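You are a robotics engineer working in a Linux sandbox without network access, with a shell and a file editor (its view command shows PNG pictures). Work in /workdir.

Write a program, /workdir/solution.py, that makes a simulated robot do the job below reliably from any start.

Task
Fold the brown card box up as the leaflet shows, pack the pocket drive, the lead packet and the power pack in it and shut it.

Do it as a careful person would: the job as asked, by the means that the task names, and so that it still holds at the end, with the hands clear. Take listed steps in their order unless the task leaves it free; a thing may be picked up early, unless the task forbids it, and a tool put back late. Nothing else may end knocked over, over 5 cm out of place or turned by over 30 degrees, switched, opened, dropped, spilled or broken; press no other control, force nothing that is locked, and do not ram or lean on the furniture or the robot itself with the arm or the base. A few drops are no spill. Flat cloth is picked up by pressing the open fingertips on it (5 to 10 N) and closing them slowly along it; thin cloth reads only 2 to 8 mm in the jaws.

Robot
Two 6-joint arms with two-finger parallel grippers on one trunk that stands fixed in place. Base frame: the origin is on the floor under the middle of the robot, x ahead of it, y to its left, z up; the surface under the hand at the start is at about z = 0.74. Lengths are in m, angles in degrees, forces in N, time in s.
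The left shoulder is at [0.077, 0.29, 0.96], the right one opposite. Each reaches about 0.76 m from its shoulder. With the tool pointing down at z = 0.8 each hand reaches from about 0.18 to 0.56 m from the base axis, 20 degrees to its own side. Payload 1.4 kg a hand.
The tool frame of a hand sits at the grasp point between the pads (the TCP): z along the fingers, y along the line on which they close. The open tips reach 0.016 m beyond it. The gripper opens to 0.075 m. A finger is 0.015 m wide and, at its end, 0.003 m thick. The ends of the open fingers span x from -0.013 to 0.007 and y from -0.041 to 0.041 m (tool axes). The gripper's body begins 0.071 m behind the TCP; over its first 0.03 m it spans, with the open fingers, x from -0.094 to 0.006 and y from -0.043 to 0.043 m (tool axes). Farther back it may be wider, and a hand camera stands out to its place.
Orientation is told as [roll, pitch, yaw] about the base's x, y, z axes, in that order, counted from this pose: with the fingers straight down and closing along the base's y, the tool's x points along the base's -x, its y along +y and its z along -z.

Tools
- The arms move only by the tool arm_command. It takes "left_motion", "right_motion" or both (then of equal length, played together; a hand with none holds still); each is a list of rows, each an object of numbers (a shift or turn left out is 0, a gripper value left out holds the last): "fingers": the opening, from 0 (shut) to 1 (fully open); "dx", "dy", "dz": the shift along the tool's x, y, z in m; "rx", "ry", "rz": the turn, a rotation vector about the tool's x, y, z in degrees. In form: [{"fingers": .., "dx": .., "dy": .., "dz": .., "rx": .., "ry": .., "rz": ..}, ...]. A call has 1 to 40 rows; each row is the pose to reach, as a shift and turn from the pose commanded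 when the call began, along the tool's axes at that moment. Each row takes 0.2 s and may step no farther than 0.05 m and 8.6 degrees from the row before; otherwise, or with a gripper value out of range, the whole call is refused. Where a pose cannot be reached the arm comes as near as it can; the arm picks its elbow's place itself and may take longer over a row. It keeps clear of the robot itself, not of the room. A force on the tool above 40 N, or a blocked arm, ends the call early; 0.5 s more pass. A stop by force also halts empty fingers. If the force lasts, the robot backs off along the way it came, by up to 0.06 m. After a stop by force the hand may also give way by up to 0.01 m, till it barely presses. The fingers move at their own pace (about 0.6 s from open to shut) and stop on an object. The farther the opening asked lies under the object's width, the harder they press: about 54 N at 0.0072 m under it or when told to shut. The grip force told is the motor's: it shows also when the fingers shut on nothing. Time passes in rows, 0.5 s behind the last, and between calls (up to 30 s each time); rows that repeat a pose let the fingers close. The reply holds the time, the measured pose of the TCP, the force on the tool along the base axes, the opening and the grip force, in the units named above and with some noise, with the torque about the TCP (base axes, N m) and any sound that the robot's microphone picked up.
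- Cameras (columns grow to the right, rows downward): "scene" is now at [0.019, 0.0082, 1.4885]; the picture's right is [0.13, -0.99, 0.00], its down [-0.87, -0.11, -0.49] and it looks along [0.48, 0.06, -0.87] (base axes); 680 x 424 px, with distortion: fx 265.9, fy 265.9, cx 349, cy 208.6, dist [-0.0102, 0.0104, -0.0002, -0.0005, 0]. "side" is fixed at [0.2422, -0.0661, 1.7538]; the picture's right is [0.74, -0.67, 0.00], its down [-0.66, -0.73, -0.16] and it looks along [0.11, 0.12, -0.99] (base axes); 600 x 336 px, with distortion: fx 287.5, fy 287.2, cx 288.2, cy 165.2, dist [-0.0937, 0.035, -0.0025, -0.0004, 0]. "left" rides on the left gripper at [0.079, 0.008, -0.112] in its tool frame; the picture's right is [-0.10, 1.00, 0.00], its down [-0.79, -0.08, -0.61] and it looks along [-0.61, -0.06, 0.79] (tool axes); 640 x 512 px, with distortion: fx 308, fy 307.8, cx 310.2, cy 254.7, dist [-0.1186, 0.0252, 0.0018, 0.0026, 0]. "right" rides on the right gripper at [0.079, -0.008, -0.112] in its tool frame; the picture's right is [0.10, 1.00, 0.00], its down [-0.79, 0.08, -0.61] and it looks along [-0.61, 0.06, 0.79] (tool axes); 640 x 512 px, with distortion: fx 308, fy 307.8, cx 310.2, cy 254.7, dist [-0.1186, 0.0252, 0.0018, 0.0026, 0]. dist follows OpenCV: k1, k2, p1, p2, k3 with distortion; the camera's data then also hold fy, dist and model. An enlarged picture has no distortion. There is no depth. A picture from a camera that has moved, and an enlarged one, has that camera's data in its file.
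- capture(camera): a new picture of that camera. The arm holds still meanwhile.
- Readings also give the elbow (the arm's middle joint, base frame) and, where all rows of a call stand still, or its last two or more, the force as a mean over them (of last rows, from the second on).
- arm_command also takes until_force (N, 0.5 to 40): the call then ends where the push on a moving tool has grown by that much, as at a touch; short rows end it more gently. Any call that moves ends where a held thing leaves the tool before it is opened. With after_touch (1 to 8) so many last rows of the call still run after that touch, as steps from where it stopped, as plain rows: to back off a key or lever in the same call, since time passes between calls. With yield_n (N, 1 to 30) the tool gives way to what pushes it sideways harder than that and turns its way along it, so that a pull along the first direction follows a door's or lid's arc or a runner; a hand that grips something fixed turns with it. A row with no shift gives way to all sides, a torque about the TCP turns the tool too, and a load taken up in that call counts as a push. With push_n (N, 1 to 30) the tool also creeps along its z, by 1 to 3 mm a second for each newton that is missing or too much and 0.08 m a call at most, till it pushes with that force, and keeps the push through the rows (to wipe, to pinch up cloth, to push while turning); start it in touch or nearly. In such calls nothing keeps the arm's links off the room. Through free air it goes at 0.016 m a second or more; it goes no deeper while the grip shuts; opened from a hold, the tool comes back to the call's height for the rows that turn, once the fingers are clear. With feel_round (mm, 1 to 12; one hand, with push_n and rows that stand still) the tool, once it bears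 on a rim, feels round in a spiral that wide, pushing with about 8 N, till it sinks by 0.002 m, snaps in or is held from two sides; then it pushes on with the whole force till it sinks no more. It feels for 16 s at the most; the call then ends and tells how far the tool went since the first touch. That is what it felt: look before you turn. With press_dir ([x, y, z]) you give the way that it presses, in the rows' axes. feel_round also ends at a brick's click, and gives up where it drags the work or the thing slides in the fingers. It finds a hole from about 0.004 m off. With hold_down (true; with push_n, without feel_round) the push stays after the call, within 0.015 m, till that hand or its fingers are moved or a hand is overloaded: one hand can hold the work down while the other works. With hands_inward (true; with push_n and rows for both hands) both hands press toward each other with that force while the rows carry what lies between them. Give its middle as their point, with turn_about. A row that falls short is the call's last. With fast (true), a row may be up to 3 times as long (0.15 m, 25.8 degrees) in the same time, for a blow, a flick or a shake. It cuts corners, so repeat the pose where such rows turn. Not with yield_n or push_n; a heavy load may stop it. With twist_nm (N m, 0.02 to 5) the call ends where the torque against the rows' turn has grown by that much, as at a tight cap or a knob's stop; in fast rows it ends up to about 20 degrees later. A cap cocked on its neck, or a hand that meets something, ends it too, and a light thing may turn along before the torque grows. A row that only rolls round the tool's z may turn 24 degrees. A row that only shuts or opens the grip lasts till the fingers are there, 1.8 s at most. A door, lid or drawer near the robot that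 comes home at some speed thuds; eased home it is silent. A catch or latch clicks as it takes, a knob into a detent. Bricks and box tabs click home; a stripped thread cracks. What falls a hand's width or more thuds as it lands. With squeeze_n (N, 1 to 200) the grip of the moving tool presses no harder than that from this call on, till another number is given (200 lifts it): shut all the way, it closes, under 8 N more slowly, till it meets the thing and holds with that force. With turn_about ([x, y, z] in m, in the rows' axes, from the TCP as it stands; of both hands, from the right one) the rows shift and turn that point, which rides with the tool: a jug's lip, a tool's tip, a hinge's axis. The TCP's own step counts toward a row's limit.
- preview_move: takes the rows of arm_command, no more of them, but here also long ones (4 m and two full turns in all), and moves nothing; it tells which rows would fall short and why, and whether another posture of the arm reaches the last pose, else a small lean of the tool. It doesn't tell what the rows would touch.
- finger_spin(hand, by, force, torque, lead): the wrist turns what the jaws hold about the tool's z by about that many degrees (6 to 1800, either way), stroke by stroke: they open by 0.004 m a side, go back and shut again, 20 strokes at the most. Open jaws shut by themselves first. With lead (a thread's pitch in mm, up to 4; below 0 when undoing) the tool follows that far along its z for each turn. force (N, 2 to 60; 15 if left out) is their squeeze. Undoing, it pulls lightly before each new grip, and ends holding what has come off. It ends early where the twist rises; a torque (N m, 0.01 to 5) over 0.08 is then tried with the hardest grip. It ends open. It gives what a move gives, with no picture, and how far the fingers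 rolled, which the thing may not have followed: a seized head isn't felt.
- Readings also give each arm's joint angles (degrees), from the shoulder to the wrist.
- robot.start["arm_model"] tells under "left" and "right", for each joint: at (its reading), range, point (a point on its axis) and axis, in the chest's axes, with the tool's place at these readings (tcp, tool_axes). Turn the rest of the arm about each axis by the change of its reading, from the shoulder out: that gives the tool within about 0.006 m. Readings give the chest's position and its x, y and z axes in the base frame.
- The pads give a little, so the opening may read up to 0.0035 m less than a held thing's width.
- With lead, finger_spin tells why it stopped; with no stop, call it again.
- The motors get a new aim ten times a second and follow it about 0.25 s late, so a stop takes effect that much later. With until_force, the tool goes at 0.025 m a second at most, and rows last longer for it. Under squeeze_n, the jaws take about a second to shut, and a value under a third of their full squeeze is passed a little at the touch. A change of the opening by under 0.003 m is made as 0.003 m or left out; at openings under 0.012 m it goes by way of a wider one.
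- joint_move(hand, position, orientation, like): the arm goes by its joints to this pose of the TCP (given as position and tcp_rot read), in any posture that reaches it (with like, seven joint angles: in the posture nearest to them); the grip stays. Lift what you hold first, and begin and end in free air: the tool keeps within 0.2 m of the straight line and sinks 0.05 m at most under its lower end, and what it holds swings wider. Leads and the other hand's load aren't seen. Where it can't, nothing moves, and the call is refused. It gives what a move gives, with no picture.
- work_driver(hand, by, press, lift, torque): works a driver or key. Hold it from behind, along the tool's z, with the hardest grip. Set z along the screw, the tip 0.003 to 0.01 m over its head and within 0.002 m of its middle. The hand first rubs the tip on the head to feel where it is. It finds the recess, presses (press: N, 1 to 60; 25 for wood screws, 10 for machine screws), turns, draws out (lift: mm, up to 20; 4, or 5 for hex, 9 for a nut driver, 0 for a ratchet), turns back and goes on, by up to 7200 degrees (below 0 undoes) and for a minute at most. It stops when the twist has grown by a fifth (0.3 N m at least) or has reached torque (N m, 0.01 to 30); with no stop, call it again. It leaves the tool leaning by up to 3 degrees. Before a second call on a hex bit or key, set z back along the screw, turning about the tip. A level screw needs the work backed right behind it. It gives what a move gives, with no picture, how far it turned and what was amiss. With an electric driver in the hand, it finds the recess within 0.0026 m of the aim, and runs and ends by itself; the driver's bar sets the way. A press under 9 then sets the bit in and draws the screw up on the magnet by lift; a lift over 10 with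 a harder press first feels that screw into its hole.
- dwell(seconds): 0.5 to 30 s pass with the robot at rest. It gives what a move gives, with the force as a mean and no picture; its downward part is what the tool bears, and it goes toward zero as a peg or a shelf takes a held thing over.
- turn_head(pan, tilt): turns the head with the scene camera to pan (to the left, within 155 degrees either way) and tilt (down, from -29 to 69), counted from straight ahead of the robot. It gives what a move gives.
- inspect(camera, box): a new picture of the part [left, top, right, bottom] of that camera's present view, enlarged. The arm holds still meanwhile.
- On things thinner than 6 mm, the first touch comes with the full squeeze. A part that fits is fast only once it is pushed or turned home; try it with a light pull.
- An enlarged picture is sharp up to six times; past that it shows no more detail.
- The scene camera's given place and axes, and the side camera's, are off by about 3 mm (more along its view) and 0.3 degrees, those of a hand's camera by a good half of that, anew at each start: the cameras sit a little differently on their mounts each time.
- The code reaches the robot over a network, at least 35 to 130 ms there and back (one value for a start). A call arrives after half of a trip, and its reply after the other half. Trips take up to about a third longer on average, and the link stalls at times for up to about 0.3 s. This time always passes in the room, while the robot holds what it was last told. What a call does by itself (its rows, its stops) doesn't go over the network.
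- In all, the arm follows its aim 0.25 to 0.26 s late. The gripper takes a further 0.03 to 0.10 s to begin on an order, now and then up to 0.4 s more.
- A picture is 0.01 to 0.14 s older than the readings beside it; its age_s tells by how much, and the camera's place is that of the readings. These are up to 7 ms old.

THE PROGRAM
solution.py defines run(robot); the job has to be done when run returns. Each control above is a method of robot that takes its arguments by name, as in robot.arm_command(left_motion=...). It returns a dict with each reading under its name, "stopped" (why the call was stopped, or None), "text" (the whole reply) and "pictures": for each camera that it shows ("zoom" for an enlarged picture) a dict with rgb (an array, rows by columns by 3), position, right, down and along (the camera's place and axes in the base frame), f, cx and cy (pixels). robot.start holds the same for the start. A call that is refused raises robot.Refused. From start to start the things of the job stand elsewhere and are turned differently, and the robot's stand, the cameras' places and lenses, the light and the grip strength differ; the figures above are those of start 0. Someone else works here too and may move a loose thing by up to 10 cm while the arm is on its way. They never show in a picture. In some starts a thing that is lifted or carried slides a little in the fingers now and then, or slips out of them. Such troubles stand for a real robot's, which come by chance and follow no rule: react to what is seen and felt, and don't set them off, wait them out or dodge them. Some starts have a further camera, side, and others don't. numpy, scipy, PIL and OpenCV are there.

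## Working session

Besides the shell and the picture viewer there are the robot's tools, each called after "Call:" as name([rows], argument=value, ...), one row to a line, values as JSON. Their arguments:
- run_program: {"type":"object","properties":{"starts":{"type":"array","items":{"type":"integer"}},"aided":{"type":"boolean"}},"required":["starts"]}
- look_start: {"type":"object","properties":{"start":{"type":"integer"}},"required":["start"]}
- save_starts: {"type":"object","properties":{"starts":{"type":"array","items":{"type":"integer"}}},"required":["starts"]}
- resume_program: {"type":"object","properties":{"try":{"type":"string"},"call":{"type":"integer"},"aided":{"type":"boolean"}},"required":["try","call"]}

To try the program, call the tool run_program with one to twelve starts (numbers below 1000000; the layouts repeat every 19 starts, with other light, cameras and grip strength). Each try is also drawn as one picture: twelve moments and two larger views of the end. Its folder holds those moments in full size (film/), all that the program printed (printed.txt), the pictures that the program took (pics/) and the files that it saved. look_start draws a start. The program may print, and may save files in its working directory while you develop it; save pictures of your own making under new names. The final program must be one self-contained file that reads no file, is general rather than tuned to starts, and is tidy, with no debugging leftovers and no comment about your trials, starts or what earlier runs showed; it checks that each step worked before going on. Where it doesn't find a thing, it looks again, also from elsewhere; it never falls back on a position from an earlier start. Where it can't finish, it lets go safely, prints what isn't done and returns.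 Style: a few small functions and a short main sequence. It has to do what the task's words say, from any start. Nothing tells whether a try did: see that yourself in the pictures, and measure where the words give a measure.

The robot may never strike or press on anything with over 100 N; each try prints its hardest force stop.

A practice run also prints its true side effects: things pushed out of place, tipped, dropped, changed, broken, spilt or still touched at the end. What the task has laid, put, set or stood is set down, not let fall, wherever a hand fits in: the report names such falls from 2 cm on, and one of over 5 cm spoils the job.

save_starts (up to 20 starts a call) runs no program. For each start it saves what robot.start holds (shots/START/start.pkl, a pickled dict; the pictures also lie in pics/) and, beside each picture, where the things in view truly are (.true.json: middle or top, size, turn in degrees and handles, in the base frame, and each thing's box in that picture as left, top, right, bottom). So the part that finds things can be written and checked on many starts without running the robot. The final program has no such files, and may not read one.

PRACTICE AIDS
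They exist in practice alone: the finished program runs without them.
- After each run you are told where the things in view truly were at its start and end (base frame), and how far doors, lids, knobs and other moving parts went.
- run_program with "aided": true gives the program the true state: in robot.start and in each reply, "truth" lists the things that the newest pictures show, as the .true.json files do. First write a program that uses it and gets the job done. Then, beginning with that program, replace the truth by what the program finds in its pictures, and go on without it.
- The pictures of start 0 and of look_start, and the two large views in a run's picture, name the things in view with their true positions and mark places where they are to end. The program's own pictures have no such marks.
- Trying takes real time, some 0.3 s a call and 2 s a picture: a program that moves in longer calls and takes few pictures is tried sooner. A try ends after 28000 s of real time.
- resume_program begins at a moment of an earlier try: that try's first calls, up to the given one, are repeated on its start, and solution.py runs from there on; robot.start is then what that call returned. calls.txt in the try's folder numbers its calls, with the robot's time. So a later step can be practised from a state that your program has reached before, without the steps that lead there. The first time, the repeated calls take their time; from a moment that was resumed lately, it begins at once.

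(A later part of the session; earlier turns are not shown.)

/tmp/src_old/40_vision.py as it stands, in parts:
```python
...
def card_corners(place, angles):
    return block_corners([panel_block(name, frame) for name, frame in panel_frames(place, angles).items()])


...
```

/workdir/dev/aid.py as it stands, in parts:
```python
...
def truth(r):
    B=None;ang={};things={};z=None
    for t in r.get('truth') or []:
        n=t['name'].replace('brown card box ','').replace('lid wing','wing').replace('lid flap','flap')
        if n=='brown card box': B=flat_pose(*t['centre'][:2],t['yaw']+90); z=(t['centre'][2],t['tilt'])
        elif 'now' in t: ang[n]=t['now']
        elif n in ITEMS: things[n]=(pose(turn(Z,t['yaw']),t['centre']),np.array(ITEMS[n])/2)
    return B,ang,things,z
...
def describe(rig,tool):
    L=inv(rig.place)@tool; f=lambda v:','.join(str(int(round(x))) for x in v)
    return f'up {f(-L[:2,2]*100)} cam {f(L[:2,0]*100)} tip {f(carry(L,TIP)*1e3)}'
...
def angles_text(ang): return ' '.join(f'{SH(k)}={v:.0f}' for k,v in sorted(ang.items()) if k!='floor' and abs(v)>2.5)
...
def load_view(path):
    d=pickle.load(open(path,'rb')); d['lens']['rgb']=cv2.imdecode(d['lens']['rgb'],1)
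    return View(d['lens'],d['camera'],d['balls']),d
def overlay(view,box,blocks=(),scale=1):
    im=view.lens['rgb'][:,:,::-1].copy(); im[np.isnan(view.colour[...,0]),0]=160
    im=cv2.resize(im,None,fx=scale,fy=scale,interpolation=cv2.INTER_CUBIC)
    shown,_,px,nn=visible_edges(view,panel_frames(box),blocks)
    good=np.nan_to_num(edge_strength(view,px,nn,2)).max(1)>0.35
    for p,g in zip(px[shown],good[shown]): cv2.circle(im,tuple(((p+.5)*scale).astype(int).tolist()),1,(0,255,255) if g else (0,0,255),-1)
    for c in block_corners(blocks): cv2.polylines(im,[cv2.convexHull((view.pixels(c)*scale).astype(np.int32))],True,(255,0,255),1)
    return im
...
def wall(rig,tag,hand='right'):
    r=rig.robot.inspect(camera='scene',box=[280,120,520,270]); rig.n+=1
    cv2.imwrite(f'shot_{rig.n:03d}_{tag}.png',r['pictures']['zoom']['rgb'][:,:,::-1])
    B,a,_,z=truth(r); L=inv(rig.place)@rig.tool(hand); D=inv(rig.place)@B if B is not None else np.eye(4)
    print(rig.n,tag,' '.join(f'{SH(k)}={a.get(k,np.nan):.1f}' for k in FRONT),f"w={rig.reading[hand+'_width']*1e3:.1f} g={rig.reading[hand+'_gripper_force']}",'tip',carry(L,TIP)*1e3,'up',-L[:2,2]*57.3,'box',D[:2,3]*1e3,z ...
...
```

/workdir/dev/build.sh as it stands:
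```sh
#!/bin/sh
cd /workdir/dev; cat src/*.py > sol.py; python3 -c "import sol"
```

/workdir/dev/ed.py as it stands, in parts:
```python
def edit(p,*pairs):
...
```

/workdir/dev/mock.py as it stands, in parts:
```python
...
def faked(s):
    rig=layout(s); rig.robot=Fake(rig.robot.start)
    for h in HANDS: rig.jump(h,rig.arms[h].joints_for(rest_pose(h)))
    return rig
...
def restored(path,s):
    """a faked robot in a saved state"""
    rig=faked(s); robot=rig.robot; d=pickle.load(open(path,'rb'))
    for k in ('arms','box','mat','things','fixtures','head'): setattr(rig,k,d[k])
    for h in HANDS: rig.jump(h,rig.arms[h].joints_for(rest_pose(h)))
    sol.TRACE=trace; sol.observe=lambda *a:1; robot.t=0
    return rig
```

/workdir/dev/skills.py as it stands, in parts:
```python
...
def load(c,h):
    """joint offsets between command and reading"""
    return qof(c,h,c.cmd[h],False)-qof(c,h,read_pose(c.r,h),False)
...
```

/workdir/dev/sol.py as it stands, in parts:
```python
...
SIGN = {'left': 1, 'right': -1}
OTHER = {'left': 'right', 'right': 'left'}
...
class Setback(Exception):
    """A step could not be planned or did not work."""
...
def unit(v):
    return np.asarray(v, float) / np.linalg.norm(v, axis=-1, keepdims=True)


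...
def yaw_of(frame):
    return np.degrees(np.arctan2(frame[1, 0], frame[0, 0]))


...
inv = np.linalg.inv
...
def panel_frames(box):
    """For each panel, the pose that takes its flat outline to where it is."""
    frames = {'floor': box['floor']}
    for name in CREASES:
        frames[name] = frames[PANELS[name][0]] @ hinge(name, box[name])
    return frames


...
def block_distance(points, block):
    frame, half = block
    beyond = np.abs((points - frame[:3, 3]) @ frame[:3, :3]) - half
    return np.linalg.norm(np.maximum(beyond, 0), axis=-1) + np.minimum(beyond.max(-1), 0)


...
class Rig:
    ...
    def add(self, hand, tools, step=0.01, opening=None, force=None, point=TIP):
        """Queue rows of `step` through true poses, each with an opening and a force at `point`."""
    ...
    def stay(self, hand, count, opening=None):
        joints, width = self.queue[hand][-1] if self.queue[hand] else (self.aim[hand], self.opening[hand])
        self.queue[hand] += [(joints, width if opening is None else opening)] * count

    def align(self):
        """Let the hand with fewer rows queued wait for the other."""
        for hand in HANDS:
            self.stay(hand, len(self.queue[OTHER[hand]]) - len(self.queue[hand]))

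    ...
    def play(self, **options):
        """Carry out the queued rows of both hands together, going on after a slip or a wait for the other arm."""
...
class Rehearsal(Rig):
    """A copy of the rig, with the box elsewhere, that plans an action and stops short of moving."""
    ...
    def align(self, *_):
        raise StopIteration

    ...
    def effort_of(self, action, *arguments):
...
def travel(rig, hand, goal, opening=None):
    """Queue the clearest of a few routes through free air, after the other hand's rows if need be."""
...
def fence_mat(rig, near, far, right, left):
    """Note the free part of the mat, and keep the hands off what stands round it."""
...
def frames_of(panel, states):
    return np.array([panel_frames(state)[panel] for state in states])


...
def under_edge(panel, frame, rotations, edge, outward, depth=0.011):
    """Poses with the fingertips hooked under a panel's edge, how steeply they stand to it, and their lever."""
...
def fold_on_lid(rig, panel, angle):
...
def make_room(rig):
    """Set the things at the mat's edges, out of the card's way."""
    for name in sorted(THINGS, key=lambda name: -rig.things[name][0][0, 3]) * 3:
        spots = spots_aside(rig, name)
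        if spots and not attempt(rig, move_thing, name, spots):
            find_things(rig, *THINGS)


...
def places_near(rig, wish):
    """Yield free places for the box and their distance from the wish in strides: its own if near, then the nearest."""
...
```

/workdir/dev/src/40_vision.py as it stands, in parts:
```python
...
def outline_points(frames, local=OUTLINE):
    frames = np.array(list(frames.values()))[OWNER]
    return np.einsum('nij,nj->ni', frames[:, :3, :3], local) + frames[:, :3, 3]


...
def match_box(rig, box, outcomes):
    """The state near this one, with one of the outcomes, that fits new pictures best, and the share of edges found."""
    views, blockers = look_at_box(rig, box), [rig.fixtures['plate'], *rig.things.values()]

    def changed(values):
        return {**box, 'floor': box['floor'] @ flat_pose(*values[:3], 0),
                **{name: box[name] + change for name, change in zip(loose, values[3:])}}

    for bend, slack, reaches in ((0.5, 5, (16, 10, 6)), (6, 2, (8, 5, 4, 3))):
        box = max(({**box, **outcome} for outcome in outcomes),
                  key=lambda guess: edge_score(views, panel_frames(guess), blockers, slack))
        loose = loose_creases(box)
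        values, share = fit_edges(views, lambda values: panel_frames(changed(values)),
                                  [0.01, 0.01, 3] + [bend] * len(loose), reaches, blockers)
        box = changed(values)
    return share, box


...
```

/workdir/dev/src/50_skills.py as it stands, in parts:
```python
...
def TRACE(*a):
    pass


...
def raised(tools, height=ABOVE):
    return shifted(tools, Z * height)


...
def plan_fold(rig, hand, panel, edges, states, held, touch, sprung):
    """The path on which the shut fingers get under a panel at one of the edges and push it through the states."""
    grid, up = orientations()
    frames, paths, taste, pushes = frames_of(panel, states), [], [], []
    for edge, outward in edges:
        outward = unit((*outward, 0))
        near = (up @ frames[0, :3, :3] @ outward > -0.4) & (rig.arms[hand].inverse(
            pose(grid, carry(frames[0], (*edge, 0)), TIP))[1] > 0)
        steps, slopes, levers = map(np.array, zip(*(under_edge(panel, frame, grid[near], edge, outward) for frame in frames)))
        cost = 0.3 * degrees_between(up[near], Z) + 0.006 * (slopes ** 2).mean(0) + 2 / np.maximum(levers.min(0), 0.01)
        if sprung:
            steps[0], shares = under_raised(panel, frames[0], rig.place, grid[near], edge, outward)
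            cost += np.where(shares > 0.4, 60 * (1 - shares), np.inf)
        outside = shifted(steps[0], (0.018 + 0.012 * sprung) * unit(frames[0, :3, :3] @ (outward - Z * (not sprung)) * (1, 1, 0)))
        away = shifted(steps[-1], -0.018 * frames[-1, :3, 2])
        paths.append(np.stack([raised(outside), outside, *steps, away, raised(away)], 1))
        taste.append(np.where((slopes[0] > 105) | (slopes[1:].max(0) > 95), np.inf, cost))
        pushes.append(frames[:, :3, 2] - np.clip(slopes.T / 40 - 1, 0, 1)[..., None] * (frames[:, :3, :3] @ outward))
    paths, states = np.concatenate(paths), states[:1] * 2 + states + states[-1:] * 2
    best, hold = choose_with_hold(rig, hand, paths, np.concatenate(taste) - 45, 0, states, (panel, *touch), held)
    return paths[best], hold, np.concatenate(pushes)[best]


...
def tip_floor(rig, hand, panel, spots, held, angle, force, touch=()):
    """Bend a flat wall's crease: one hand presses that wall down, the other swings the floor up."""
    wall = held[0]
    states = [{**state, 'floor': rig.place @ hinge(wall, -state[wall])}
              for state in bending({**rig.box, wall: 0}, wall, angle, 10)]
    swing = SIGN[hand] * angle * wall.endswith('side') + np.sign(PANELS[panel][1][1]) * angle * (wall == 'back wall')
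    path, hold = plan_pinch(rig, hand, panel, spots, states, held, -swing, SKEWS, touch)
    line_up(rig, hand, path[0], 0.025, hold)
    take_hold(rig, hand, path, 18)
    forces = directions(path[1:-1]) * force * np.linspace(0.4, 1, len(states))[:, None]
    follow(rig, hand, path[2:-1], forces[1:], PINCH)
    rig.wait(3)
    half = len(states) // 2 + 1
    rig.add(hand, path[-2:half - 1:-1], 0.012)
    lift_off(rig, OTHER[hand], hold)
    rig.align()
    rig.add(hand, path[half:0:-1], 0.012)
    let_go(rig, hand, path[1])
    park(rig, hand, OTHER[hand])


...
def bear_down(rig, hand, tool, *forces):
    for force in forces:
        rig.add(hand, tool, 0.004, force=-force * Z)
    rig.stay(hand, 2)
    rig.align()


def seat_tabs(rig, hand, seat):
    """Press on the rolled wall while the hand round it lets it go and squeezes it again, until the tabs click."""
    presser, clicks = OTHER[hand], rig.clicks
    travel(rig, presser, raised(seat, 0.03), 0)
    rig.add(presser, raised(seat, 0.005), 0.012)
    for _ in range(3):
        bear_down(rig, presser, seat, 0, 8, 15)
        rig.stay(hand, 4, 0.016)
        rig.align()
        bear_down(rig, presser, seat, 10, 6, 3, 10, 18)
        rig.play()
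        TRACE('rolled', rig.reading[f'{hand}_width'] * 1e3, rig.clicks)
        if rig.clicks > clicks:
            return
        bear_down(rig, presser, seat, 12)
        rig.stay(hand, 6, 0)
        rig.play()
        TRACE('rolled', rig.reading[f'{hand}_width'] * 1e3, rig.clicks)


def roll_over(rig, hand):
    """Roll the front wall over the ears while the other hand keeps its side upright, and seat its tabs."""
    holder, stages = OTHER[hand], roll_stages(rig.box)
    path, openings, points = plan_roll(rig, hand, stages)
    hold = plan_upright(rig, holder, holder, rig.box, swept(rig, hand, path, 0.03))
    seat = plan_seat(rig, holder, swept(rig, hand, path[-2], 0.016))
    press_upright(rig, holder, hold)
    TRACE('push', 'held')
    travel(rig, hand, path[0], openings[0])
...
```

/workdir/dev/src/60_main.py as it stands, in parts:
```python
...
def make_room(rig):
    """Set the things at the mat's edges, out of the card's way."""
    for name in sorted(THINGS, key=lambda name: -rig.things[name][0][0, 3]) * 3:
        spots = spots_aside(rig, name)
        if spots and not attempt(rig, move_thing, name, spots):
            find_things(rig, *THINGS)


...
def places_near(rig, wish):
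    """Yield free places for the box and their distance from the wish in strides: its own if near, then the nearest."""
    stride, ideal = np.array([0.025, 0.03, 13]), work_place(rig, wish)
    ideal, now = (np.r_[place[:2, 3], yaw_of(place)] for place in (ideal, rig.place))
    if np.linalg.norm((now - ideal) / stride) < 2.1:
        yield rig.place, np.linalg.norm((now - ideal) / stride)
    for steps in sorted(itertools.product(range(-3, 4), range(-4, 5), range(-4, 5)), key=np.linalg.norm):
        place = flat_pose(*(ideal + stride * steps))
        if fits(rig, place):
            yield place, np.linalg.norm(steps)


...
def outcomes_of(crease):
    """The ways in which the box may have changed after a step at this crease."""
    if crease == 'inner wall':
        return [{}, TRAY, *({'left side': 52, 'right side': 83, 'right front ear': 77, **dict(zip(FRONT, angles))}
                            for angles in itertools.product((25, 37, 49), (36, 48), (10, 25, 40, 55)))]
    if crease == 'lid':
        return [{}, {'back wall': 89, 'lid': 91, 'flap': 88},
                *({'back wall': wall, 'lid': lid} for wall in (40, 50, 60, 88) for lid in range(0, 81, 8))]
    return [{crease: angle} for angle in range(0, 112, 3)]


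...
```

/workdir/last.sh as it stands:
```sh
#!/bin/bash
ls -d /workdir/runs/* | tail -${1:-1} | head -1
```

```bash
cd /workdir; cut -c1-220 $(./last.sh)/log.txt
```

```text
271 pressed fw=89.9 wt=71.1 iw=109.1 w=8.5 g=42.9 tip [-68.8 -24.6  10.8] up [-0.6 -6.1] box [-1.8 -0.7] 1 clicks 0
273 s25 fw=89.9 wt=72.2 iw=108.0 w=8.9 g=24.9 tip [-68.6 -24.3  10.5] up [-0.2 -6.1] box [-1.  -0.1] 0 clicks 0
      presser [-60.9  91.1  42. ] [-0.1, -1.6, 15.9]
275 s15 fw=89.8 wt=77.3 iw=103.1 w=9.0 g=19.0 tip [-68.5 -24.5  10.3] up [-0.6 -6. ] box [-1.  -0.1] 0 clicks 0
      presser [-60.6  91.1  41.6] [0.7, -2.2, 15.4]
    276 heard: click, click
277 s10 fw=89.6 wt=80.6 iw=99.9 w=9.2 g=12.1 tip [-68.6 -24.5   9.9] up [-0.5 -6.1] box [-1.  -0.1] 0 clicks 1
      presser [-60.   91.   41.4] [0.6, -2.1, 14.2]
279 s7 fw=89.7 wt=80.8 iw=99.7 w=9.3 g=6.6 tip [-68.6 -24.6   9.9] up [-0.3 -5.9] box [-1.  -0.1] 0 clicks 1
      presser [-60.   91.   41.4] [0.6, -3.1, 14.7]
281 s4 fw=89.7 wt=80.8 iw=99.7 w=9.3 g=6.7 tip [-68.6 -24.6   9.9] up [-0.3 -5.9] box [-1.  -0.1] 0 clicks 1
      presser [-60.   91.1  41.5] [0.6, -2.5, 14.2]
283 s2 fw=89.7 wt=81.1 iw=99.4 w=9.5 g=6.0 tip [-68.7 -24.8   9.7] up [-0.2 -6. ] box [-1.  -0.1] 0 clicks 1
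      presser [-60.   91.1  41.5] [0.4, -2.6, 14.3]
285 open fw=89.7 wt=81.4 iw=97.6 w=16.3 g=0.0 tip [-68.6 -25.1  10.3] up [-0.4 -6.2] box [-1.  -0.1] 0 clicks 1
```

```bash
cd /workdir; cat > /tmp/e.py <<'E'
import sys; sys.path.insert(0,'dev'); from ed import edit
edit('50_skills.py',
(("def seat_tabs(","def roll_over("),'''def seat_tabs(rig, hand, seat):
    """Press on the rolled wall while the hand round it eases its squeeze, until the tabs click; end open."""
    presser, clicks = OTHER[hand], rig.clicks
    travel(rig, presser, raised(seat, 0.03), 0)
    rig.add(presser, raised(seat, 0.005), 0.012)
    for _ in range(3):
        rig.stay(hand, 6, 0)
        rig.align()
        bear_down(rig, presser, seat, 0, 8, 15, 22)
        rig.play()
        for squeeze in 25, 15, 10, 7, 4:
            rig.stay(hand, 5, 0)
            rig.play(squeeze_n=squeeze)
        rig.stay(hand, 4, 0.016)
        rig.play(squeeze_n=50)
        TRACE('rolled', rig.reading[f'{hand}_width'] * 1e3, rig.clicks)
        if rig.clicks > clicks:
            return
        bear_down(rig, presser, seat, 10, 3)


'''))
E
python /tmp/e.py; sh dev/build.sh
cat > /tmp/v3.py <<'E'
import sys,glob; sys.path.insert(0,'/workdir/dev')
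from aid import *
run,n=sys.argv[1],int(sys.argv[2])
st=pickle.load(open(f'runs/{run}/state_{n}.pkl','rb'))
ims=[]
for k in range(n-2,n+1):
    v,d=load_view(f'runs/{run}/view_{k:04d}.pkl')
    im=overlay(v,st['box'],list(st['things'].values())); ims.append(cv2.resize(im,None,fx=480/im.shape[0],fy=480/im.shape[0]))
B,ang,_,z=truth({'truth':d['truth']}); print(angles_text(st['box'])); print(angles_text(ang))
if B is not None: D=inv(st['box']['floor'])@B; print(D[:2,3]*1e3,yaw_of(D))
cv2.imwrite('/tmp/a.png',np.hstack(ims))
E
python /tmp/v3.py 064_start28 155
```

```text
lbe=92 rs=25
rs=24
[-0.2  2.3] 0.45729579987148794
```

View /tmp/a.png

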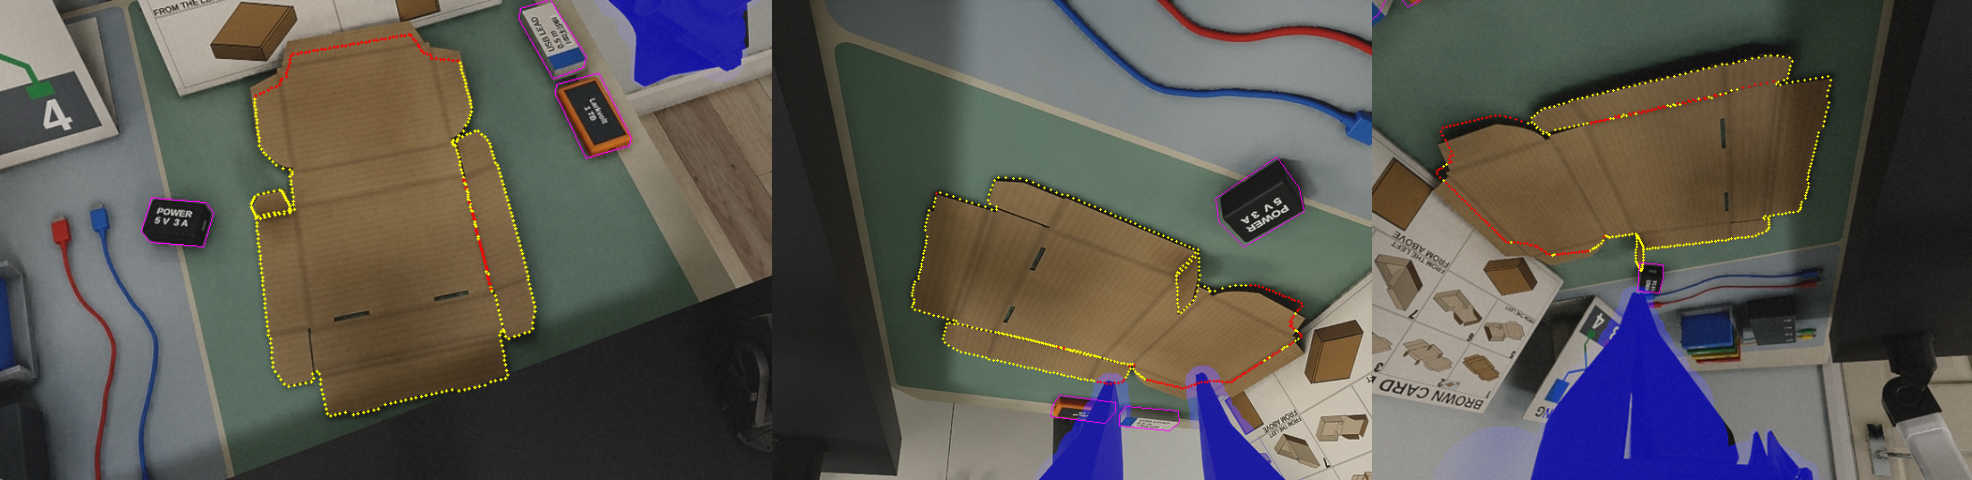

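```bash
cd /workdir; grep "^mat" runs/064_start*/log.txt; sed -n 88,112p runs/064_start20/log.txt | cut -c1-180; python /tmp/v3.py 064_start20 294; cp /tmp/a.png /tmp/b.png;  python /tmp/v3.py 064_start20 322; python -c "
import cv2,numpy as np
a,b=cv2.imread('/tmp/b.png'),cv2.imread('/tmp/a.png'); w=min(a.shape[1],b.shape[1]); cv2.imwrite('/tmp/a.png',np.vstack([a[:,:w],b[:,:w]]))"
```

```text
runs/064_start20/log.txt:mat [ 138.1  644.  -246.1  251.9]
runs/064_start21/log.txt:mat [ 136.7  638.9 -300.1  197.9]
runs/064_start22/log.txt:mat [ 292.5  792.  -345.7  150.3]
runs/064_start24/log.txt:mat [ 205.1  684.3 -297.7  198.3]
runs/064_start28/log.txt:mat [ 156.   644.4 -349.6  144.4]
runs/064_start32/log.txt:mat [ 237.6  741.6 -142.3  351.7]
    226 heard: click, click
rolled 16.4 1
231 SEEN 0.88 fw=90 iw=92 lbe=89 lfe=90 ls=90 rbe=84 rfe=90 rs=90 wt=87 at [349.9 -39.7] 40.9
231 STEP back wall crease_back 0 t=560
bring 1 [280.  -58.8] 20.0
  plan l ls 0 up 0,0 cam -99,12 tip 19,103,21 | False
236 SEEN 0.86 fw=90 iw=92 lbe=90 lfe=90 ls=90 rbe=85 rfe=90 rs=90 wt=87 at [286.3 -59.4] 21.2
  plan r rs 37 up -14,0 cam -99,0 tip -9,-97,34 | up 28,26 cam -90,-28 tip 93,0,4
246 SEEN 0.85 bw=19 fw=90 iw=92 lbe=90 lfe=90 ls=90 rbe=86 rfe=90 rs=90 wt=87 at [289.4 -58.5] 21.3
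246 STEP left wing fold_on_lid 0 t=605
  plan l lw 77 up 38,54 cam -90,41 tip 220,107,3 | up -16,6 cam -14,99 tip 185,0,3
255 SEEN 0.88 bw=16 fw=90 iw=92 lbe=90 lfe=90 ls=90 lw=8 rbe=86 rfe=90 rs=90 wt=87 at [286.7 -75.7] 26.2 TRUE lw=14
255 STEP left wing fold_on_lid 1 t=638
  plan l lw 78 up 37,37 cam -88,-15 tip 220,107,4 | up -16,8 cam -68,71 tip 185,0,3
265 SEEN 0.82 bw=16 fw=90 iw=92 lbe=89 lfe=90 ls=90 lw=18 rbe=86 rfe=90 rs=90 wt=87 at [285.2 -92.5] 30.4 TRUE lw=23
265 STEP left wing fold_on_lid 2 t=672
bring 6 [280.  -88.8] 20.0
  plan r rs 0 up 0,0 cam -98,18 tip 8,-95,21 | False
270 SEEN 0.82 bw=17 fw=90 iw=92 lbe=90 lfe=90 ls=90 lw=19 rbe=86 rfe=90 rs=90 wt=87 at [280.6 -89.2] 20.6 TRUE lw=23
  plan l lw 69 up -7,70 cam -100,-2 tip 220,107,3 | up 0,0 cam -49,87 tip 185,0,2
280 SEEN 0.86 bw=15 flap=4 fw=90 iw=92 lbe=90 lfe=90 ls=90 lw=101 rbe=86 rfe=90 rs=90 rw=4 wt=87 at [281.  -90.4] 20.4 TRUE lw=93
280 STEP right wing fold_on_lid 0 t=718
bring 8 [255.  -58.8] 20.0
  plan r rs 0 up 0,0 cam -100,0 tip 22,-77,21 | False
285 SEEN 0.80 bw=15 flap=5 fw=90 iw=92 lbe=90 lfe=90 ls=90 lw=101 rbe=86 rfe=90 rs=90 rw=5 wt=87 at [256.8 -61.8] 19.7 TRUE lw=93
bw=7 flap=3 fw=90 iw=92 lbe=90 lfe=90 ls=90 lw=97 rbe=87 rfe=90 rs=90 rw=110 wt=87
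iw=94 lw=93 rbe=86 rfe=90 rs=90 wt=86
[-0.9 -1.6] 0.18898025885775088
bw=38 flap=72 fw=90 iw=92 lbe=90 lfe=90 ls=90 lw=96 rbe=85 rfe=90 rs=90 rw=119 wt=87
flap=73 fw=89 iw=94 lw=93 rfe=90 wt=86
[-0.6 -1.3] 0.31076925555057633
```

View /tmp/a.png

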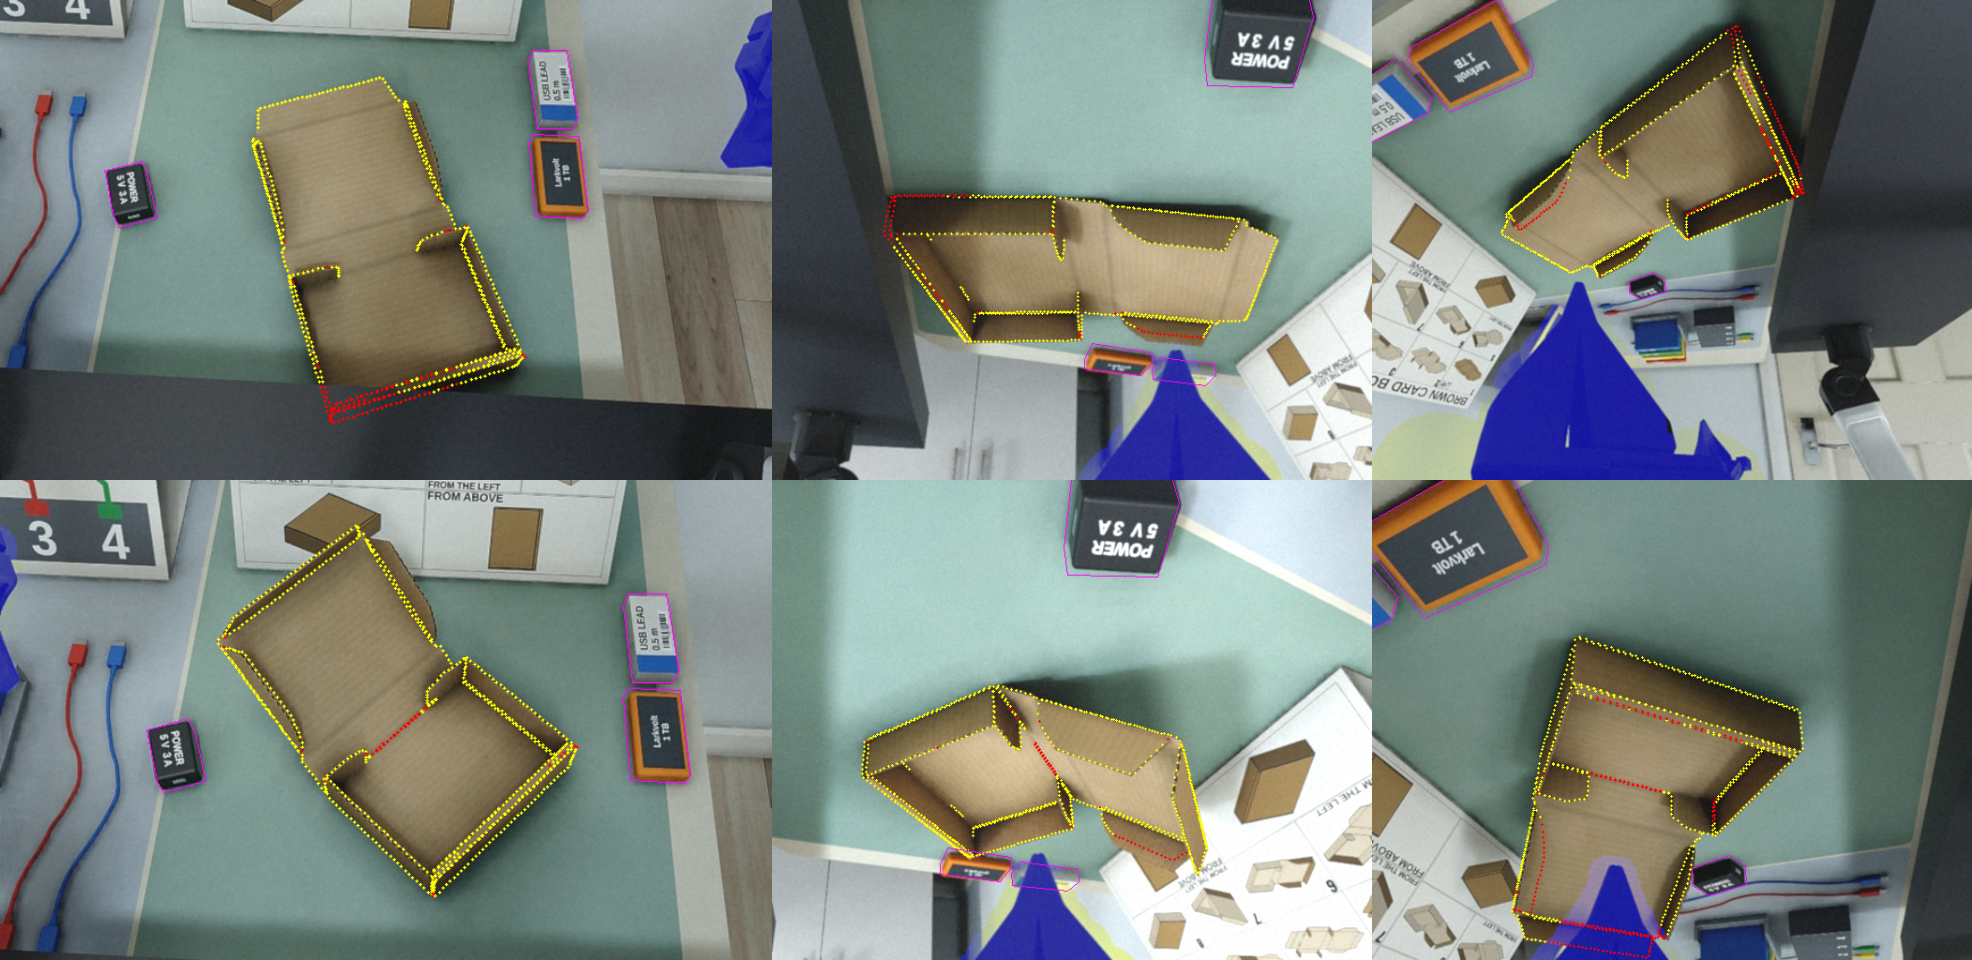

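```bash
cd /workdir; cat dev/mock.py | head -70; cat > /tmp/e.py <<'E'
import sys; sys.path.insert(0,'dev'); from ed import edit
edit('40_vision.py',("((0.5, 5, (16, 10, 6)), (6, 2, (8, 5, 4, 3)))","((0.5, 5, (16, 10, 6)), (6, 2, (8, 5, 4)), (6, 2, (5, 4, 3)))"))
edit('60_main.py',("range(0, 112, 3)]","range(0, 103, 3)]"),
("    if np.linalg.norm((now - ideal) / stride) < 2.1:\n","    if np.linalg.norm((now - ideal) / stride) < 2.1 and card_corners(rig.box)[..., 0].max() < rig.mat[1] + 0.002:\n"))
edit('50_skills.py',("""    swing = SIGN[hand] * angle * wall.endswith('side')""","""    if min(block_distance(outline_points(panel_frames(state)), rig.fixtures['plate']).min() for state in states) < 0.008:
        raise Setback('the card has no room to swing')
    swing = SIGN[hand] * angle * wall.endswith('side')"""))
E
python /tmp/e.py; sh dev/build.sh
```

```text
"""offline planning checks"""
import sys; sys.path.insert(0,'/workdir/dev')
from aid import *
import json
def layout(s):
    st=pickle.load(open(f'/workdir/shots/{s}/start.pkl','rb')); t=json.load(open(f'/workdir/shots/{s}/pics/000_scene.true.json')); t=t if isinstance(t,list) else t['things']
    rig=Rig(type('R',(),{'start':st})); place,_,rig.things,_=truth({'truth':t}); rig.box=flat_box(place)
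    C=card_corners(rig.box); fence_mat(rig,C[...,0].min(),max(C[...,0].max()+0.01,0.64),place[1,3]-0.255,place[1,3]+0.255)
    return rig
def attempt(f,*a,**k):
    try: return f'{f(*a,**k)[0]:4.0f}'
    except Setback: return '   -'
def blame(rig,hand,path,opening,states,touch=()):
    """worst obstacle at each step of a path"""
    slack,balls=rig.arms[hand].balls(path,opening); out=[]
    margin=np.r_[np.clip(0.002-(hand_balls(0)[:,2]-TIP[2])*0.16,0,0.02),[0.025]*6]
    for k in range(len(path)):
        blocks={**rig.fixtures,**rig.things,**panel_blocks(states[min(k,len(states)-1)])}; w=(-9,)
        for n,b in blocks.items():
            d=1-(block_distance(balls[k,:,:3],b)-balls[k,:,3])/margin
            if n in touch: d[:FINGER_BALLS]=0
            elif n=='table' or n in PANELS and abs(b[0][2,3]-TABLE)<CARD: d[:FINGER_BALLS]-=0.003/margin[:FINGER_BALLS]
            if d.max()>w[0]: w=(d.max(),SH(str(n)),d.argmax()-FINGER_BALLS)
        out.append(f'{w[0]:.1f}:{w[1]}#{w[2]}' if w[0]>0 else '.')
    return f'slack {slack.min():.0f} '+' '.join(out)
class Fake:
    """a robot that goes exactly where it is told; counts time"""
    class Refused(Exception): pass
    def __init__(s,start):
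        s.start=start; s.t=0; s.T={h:pose(Rotation.from_euler('xyz',start[f'{h}_tcp_rot'],degrees=True).as_matrix()@DOWN,start[f'{h}_position']) for h in HANDS}; s.w={h:.075 for h in HANDS}; s.log=[]
    def reply(s):
        r={'text':'','stopped':None,'t':s.t}
        for h in HANDS: r[f'{h}_position']=s.T[h][:3,3]; r[f'{h}_tcp_rot']=Rotation.from_matrix(s.T[h][:3,:3]@DOWN).as_euler('xyz',degrees=True); r[f'{h}_width']=s.w[h]; r[f'{h}_contact_force']=[0,0,0]
        return r
    def dwell(s,seconds): s.t+=seconds+.6; return s.reply()
    def joint_move(s,hand,position,orientation,**k):
        s.T[hand]=pose(Rotation.from_euler('xyz',orientation,degrees=True).as_matrix()@DOWN,position); s.t+=1; return s.reply()
    def arm_command(s,**k):
        ns=set()
        for h in HANDS:
            rows=k.get(f'{h}_motion')
            if rows is None: continue
            ns.add(len(rows)); P=np.eye(4)
            for r in rows:
                Q=twist([r['dx'],r['dy'],r['dz'],*np.radians([r['rx'],r['ry'],r['rz']])]); m=mismatch(Q,P); P=Q
                assert np.linalg.norm(m[:3])<=.05 and np.degrees(np.linalg.norm(m[3:]))<=8.6 and 0<=r['fingers']<=1,m
            s.T[h]=s.T[h]@P; s.w[h]=rows[-1]['fingers']*.075
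        assert len(ns)==1 and 0<min(ns)<=40,ns
        s.t+=.2*min(ns)+.6; return s.reply()
def faked(s):
    rig=layout(s); rig.robot=Fake(rig.robot.start)
    for h in HANDS: rig.jump(h,rig.arms[h].joints_for(rest_pose(h)))
    return rig
def canon(cx,cy,yaw=0,**ang):
    rig=faked(0); rig.box={**flat_box(flat_pose(cx,cy,yaw)),**ang}; fence_mat(rig,cx-0.17,max(cx+0.3,0.64),cy-0.255,cy+0.255)
    for n,(u,v) in {'pocket drive':(-0.02,-0.25),'lead packet':(0.12,-0.25),'power pack':(0.05,0.25)}.items():
        rig.things[n]=flat_pose(cx+u,cy+v,0,TABLE+rig.things[n][1][2]),rig.things[n][1]
    rig.robot.t=0; sol.TRACE=trace
    return rig
def go(f,rig,*a,**k):
    t=rig.robot.t; t0=time.time()
    try: f(rig,*a,**k); print(f'      sim {rig.robot.t-t:.0f}s cpu {time.time()-t0:.1f}')
    except Setback as e: print('  SETBACK',e)
EARS={f'{h} {e} ear':90 for h in HANDS for e in('front','back')}
def cost(f,rig,*a,**k):
    """planning only"""
    class Done(Exception): pass
    def tr(*x):
        if x[0]=='plan': raise Done(x[4],x)
    sol.TRACE=tr
```

```bash
cd /workdir; sed -n 70,100p dev/mock.py; cat > /tmp/w.py <<'E'
import sys; sys.path.insert(0,'/workdir/dev')
from mock import *
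for n,panel in ((246,'left wing'),(255,'left wing'),(270,'left wing'),(285,'right wing'),(299,'flap')):
    rig=restored(f'runs/064_start20/state_{n}.pkl',20) if restored.__code__.co_argcount==2 else restored(f'runs/064_start20/state_{n}.pkl')
    plain=sol.plan_fold
    def pf(rig,hand,panel,edges,states,*a):
        path,hold,p=plain(rig,hand,panel,edges,states,*a)
        fr=frames_of(panel,states)
        e,o=edges[0]
        print(n,panel,describe(rig,path[2]),'slopes',[round(float(under_edge(panel,f,path[2:3,:3,:3],e,unit((*o,0)))[1][0])) for f in fr])
        raise StopIteration
    sol.plan_fold=pf
    try: fold_on_lid(rig,panel,152 if panel!='flap' else 124)
    except StopIteration: pass
    except Setback as e: print(n,e)
    sol.plan_fold=plain
E
python /tmp/w.py
```

```text
    sol.TRACE=tr
    try: f(rig,*a,**k); return '  ok'
    except Done as e: return f'{e.args[0]:4.0f}'
    except Setback: return '   -'
def posed(cx,cy,yaw,far=0.65,**ang):
    rig=canon(cx,cy,yaw,**ang); rig.things={}; rig.fixtures['leaflet']=between((max(far,card_corners(rig.box)[...,0].max()+.01),-1,0),(2,1,1.2)); del rig.fixtures['poster']; return rig
def restored(path,s):
    """a faked robot in a saved state"""
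    rig=faked(s); robot=rig.robot; d=pickle.load(open(path,'rb'))
    for k in ('arms','box','mat','things','fixtures','head'): setattr(rig,k,d[k])
    for h in HANDS: rig.jump(h,rig.arms[h].joints_for(rest_pose(h)))
    sol.TRACE=trace; sol.observe=lambda *a:1; robot.t=0
    return rigTraceback (most recent call last):
  File "/tmp/w.py", line 4, in <module>
    rig=restored(f'runs/064_start20/state_{n}.pkl',20) if restored.__code__.co_argcount==2 else restored(f'runs/064_start20/state_{n}.pkl')
        ~~~~~~~~^^^^^^^^^^^^^^^^^^^^^^^^^^^^^^^^^^^^^^
  File "/workdir/dev/mock.py", line 78, in restored
    rig=faked(s); robot=rig.robot; d=pickle.load(open(path,'rb'))
  File "/workdir/dev/mock.py", line 51, in faked
    rig=layout(s); rig.robot=Fake(rig.robot.start)
  File "/workdir/dev/mock.py", line 6, in layout
    st=pickle.load(open(f'/workdir/shots/{s}/start.pkl','rb')); t=json.load(open(f'/workdir/shots/{s}/pics/000_scene.true.json')); t=t if isinstance(t,list) else t['things']
                   ~~~~^^^^^^^^^^^^^^^^^^^^^^^^^^^^^^^^^^^^^^
FileNotFoundError: [Errno 2] No such file or directory: '/workdir/shots/20/start.pkl'
```

```bash
cd /workdir; python - <<'E'
s=open('dev/mock.py').read()
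s=s.replace('def restored(path,s):','def restored(path,s=0):').replace("rig=faked(s); robot=rig.robot;","rig=faked(s%19); robot=rig.robot;").replace("'fixtures','head'): setattr(rig,k,d[k])","'fixtures','head','packed'): setattr(rig,k,d[k])")
open('dev/mock.py','w').write(s+'\n')
E
python /tmp/w.py
```

```text
  plan l lw 77 up 38,54 cam -90,41 tip 220,107,3 | up -16,6 cam -14,99 tip 185,0,3
246 left wing up 38,54 cam -90,41 tip 220,107,3 slopes [112, 52, 32, 20, 12, 8, 8]
  plan l lw 78 up 37,37 cam -88,-15 tip 220,107,4 | up -16,8 cam -39,91 tip 185,0,3
255 left wing up 37,37 cam -88,-15 tip 220,107,4 slopes [84, 36, 20, 16, 8, 8, 8]
  plan l lw 67 up -7,70 cam -100,-2 tip 220,107,3 | up 0,0 cam -49,87 tip 185,0,2
270 left wing up -7,70 cam -100,-2 tip 220,107,3 slopes [52, 20, 12, 8, 4, 4, 4]
  plan r rw 78 up -26,-72 cam -96,11 tip 220,-108,4 | up 0,0 cam -94,-35 tip 185,0,2
285 right wing up -26,-72 cam -96,11 tip 220,-108,4 slopes [60, 20, 12, 8, 4, 4, 4]
  plan l flap 74 up 70,34 cam -35,93 tip 274,50,4 | up 0,0 cam 38,92 tip 170,0,2
299 flap up 70,34 cam -35,93 tip 274,50,4 slopes [52, 20, 16, 12, 8, 4]
```

```bash
cd /workdir; cat > /tmp/e.py <<'E'
import sys; sys.path.insert(0,'dev'); from ed import edit
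edit('50_skills.py',("cost += np.where(shares > 0.4, 60 * (1 - shares), np.inf)","cost += np.where((shares > 0.4) & (slopes[0] < 75), 60 * (1 - shares) + 3 * np.maximum(slopes[0] - 60, 0), np.inf)"))
edit('60_main.py',("[0][0, 3]) * 3:","[0][0, 3]) * 5:"))
E
python /tmp/e.py; sh dev/build.sh; cat dev/whole.py; nproc; (for s in 2 3 8 13; do OMP_NUM_THREADS=1 python dev/whole.py $s > /tmp/whole_$s.txt 2>&1 & done; wait); for s in 2 3 8 13; do echo == $s; grep -v "look\|thing\|grip\|rolled\|pry" /tmp/whole_$s.txt | cut -c1-110 | tail -42; done
```

```text
import sys; sys.path.insert(0,'/workdir/dev')
from mock import *
import io,contextlib
REST={('pry_ear',HANDLE):15,('crease_side','right side'):23,('crease_front','front wall'):20,('crease_top','wall top'):33,('crease_back','back wall'):16,('raise_back','back wall'):38}
def whole(s,verbose=False):
    rig=faked(s); out=[]; t0=time.time()
    rig.mat=MATS.get(s,rig.mat); fence_mat(rig,*rig.mat)
    def tr(*a):
        if a[0]=='plan' and not isinstance(a[1],Rehearsal):
            out.append(f'{a[2][0]}:{SH(a[3])}={a[4]:.0f}')
            if verbose: trace(*a)
        if a[0]=='route' and a[2]>0.7: out.append(f'!{a[1][0]}{a[2]:.1f}')
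        if a[0]=='bring': out.append(f'>[{a[2][0]:.0f},{a[2][1]:.0f},{a[3]:.0f}]#{a[1]}')
    sol.TRACE=tr; sol.observe=lambda *a:1; sol.find_things=lambda *a:1; sol.look_down=lambda *a:np.eye(4); sol.TRAY=TRAY; sol.holds=lambda *a:True
    def step(rig,wish,action,crease,*angle):
        plain(rig,wish,action,crease,*angle)
        if not angle: return
        angle=angle[0]
        rig.box={**rig.box,crease:REST.get((action.__name__,crease),0.62*(angle-10))}
        if action is roll_front: rig.box.update({**EARS,'left side':89.5,'right side':89.5,**TRAY})
        if action is crease_top: rig.box['front wall']=15
        if action is shut_lid: rig.box.update({'lid':90,'back wall':90})
    def att(rig,action,*a):
        try: action(rig,*a); return True
        except Setback as e:
            if action is move_thing and len(a[1])>1: out.append('(noroom)'); return False
            raise
    def fol(rig,hand,path,forces,points=TIP,openings=None,stride=3):
        rig.add(hand,path,0.008,openings); rig.play()
    sol.follow=fol; sol.seat_tabs=lambda rig,hand,seat:(travel(rig,OTHER[hand],raised(seat,0.03),0),rig.add(OTHER[hand],seat),rig.play()); sol.take_step=step; sol.attempt=att
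    try:
        make_room(rig); work_through(rig,TRAY_STEPS); work_through(rig,LID_STEPS)
        for n in SLOTS: pack(rig,n)
        work_through(rig,SHUT_STEPS); res='OK'
    except Setback as e: res='FAIL '+str(e)
    print(s,res,np.array(rig.mat)*1e3,f'sim {rig.robot.t:.0f} cpu {time.time()-t0:.0f}',' '.join(out),flush=True)
    return rig
plain=sol.take_step
try: MATS=pickle.load(open('/workdir/dev/mats.pkl','rb'))
except Exception: MATS={}
if __name__=='__main__':
    for s in map(int,sys.argv[1].split(',')): whole(s,len(sys.argv)>2)
    import resource; print('rss',resource.getrusage(resource.RUSAGE_SELF).ru_maxrss/1e3)
2
== 2
2 FAIL the card has no room to swing [ 139.3  636.  -297.   199. ] sim 93 cpu 6 r:pd=11 r:lp=10 l:lbe=0 l:lbe=
rss 160.308
== 3
3 OK [ 296.7  800.  -347.   149. ] sim 627 cpu 106 r:lp=20 l:pp=25 r:pd=6 l:lbe=18 l:lbe=48 >[417,-89,4]#3 r:l
rss 182.86
== 8
8 OK [ 127.8  649.  -198.   298. ] sim 622 cpu 132 r:lp=18 l:pp=4 r:pd=7 l:lbe=0 l:lbe=27 >[359,45,43]#54 l:lb
rss 228.628
== 13
13 OK [ 236.9  745.  -154.   348. ] sim 628 cpu 107 r:lp=35 l:pp=40 r:pd=8 l:pp=0 l:lbe=5 l:lbe=33 l:lbe=32 r:
rss 205.828
```

```bash
cd /workdir; cat /tmp/whole_2.txt | cut -c1-400; cat /tmp/whole_8.txt | cut -c1-700; grep -h -A3 "STEP right side crease_side" runs/04[6-9]*/printed.txt runs/05*/printed.txt runs/064*/log.txt 2>/dev/null | grep "SEEN" | cut -c1-120
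```

```text
2 FAIL the card has no room to swing [ 139.3  636.  -297.   199. ] sim 93 cpu 6 r:pd=11 r:lp=10 l:lbe=0 l:lbe=26
rss 160.308
8 OK [ 127.8  649.  -198.   298. ] sim 622 cpu 132 r:lp=18 l:pp=4 r:pd=7 l:lbe=0 l:lbe=27 >[359,45,43]#54 l:lbe=1 l:lbe=29 >[334,45,4]#1 l:lbe=1 r:rs=40 r:rbe=29 r:rfe=42 l:lbe=41 l:lfe=49 >[354,25,40]#4 l:lbe=1 l:lbe=57 >[379,25,53]#2 l:lbe=1 r:iw=40 r:fw=4 l:lbe=36 l:fw=36 >[280,-40,20]#1 l:ls=0 r:rs=42 l:lw=78 >[255,-10,20]#12 r:rs=0 r:rw=90 >[300,-70,53]#1 r:rs=0 l:flap=53 >[385,-10,48]#1 l:ls=0 l:lid=17 r:lp=18 r:pd=13 l:pp=23 l:lid=37
rss 228.628
81 SEEN 0.87 lbe=91 rs=24 at [381.4  13.6] -13.2 TRUE lbe=94
81 SEEN 0.78 bw=-3 lbe=89 ls=-5 lw=-4 lid=4 rs=19 rw=-3 at [316.5  43.9] -10.4 TRUE ls=-0
81 SEEN 0.96 lbe=90 at [422.  -88.8] 16.5
137 SEEN 0.82 lbe=88 rs=23 at [321.2  51. ] -10.6
133 SEEN 0.98 lbe=87 at [309.4 -32.6] 1.2
148 SEEN 0.98 lbe=92 at [413.9 -90.6] 3.7
181 SEEN 0.61 lbe=92 rs=24 at [399.8 -31. ] -1.3 TRUE ls=9
155 SEEN 0.66 lbe=92 rs=25 at [363.9 -65.4] -8.5
177 SEEN 0.82 lbe=90 rs=26 at [416.  96.] 9.0 TRUE ls=3
```

```bash
cd /workdir; cat > /tmp/w.py <<'E'
import sys; sys.path.insert(0,'/workdir/dev')
from whole import *
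for s in 2,1,6,12,15:
    rig=faked(s); rig.mat=MATS[s]; fence_mat(rig,*rig.mat)
    sol.TRACE=lambda *a:0; sol.observe=lambda *a:1; sol.find_things=lambda *a:1; sol.look_down=lambda *a:np.eye(4); sol.holds=lambda *a:True
    make_room(rig); rig.box[HANDLE]=90
    out=[]
    for rank,(place,dist) in enumerate(places_near(rig,FOR_SIDES)):
        e=Rehearsal(rig,place).effort_of(crease_side,'right side',52)
        if np.isfinite(e): out.append(f'#{rank}[{place[0,3]*1e3:.0f},{place[1,3]*1e3:.0f},{yaw_of(place):.0f}]={e:.0f}')
        if len(out)>6: break
    print(s,np.array(rig.mat)*1e3,{SH(k):v[0][:2,3]*1e3 for k,v in rig.things.items()},rank,*out)
E
python /tmp/w.py
```

```text
2 [ 139.3  636.  -297.   199. ] {'pd': array([ 550.9, -294. ]), 'lp': array([ 430.9, -294. ]), 'pp': array([306., 197.])} 70
1 [ 137.7  640.  -246.   252. ] {'pd': array([ 434.9, -243. ]), 'lp': array([ 554.9, -243. ]), 'pp': array([290., 249.])} 70 #53[350,3,43]=28
6 [ 124.7  651.  -195.   305. ] {'pd': array([ 445.9, -192. ]), 'lp': array([ 565.9, -192. ]), 'pp': array([290.9, 302. ])} 73 #56[361,50,43]=33
12 [ 140.8  645.  -199.   297. ] {'pd': array([ 439.9, -196. ]), 'lp': array([ 559.9, -196. ]), 'pp': array([294.9, 294. ])} 68 #52[355,44,43]=28
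15 [ 138.8  639.  -136.   346. ] {'pd': array([ 433.9, -133. ]), 'lp': array([ 553.9, -133. ]), 'pp': array([290., 343.])} 58
```

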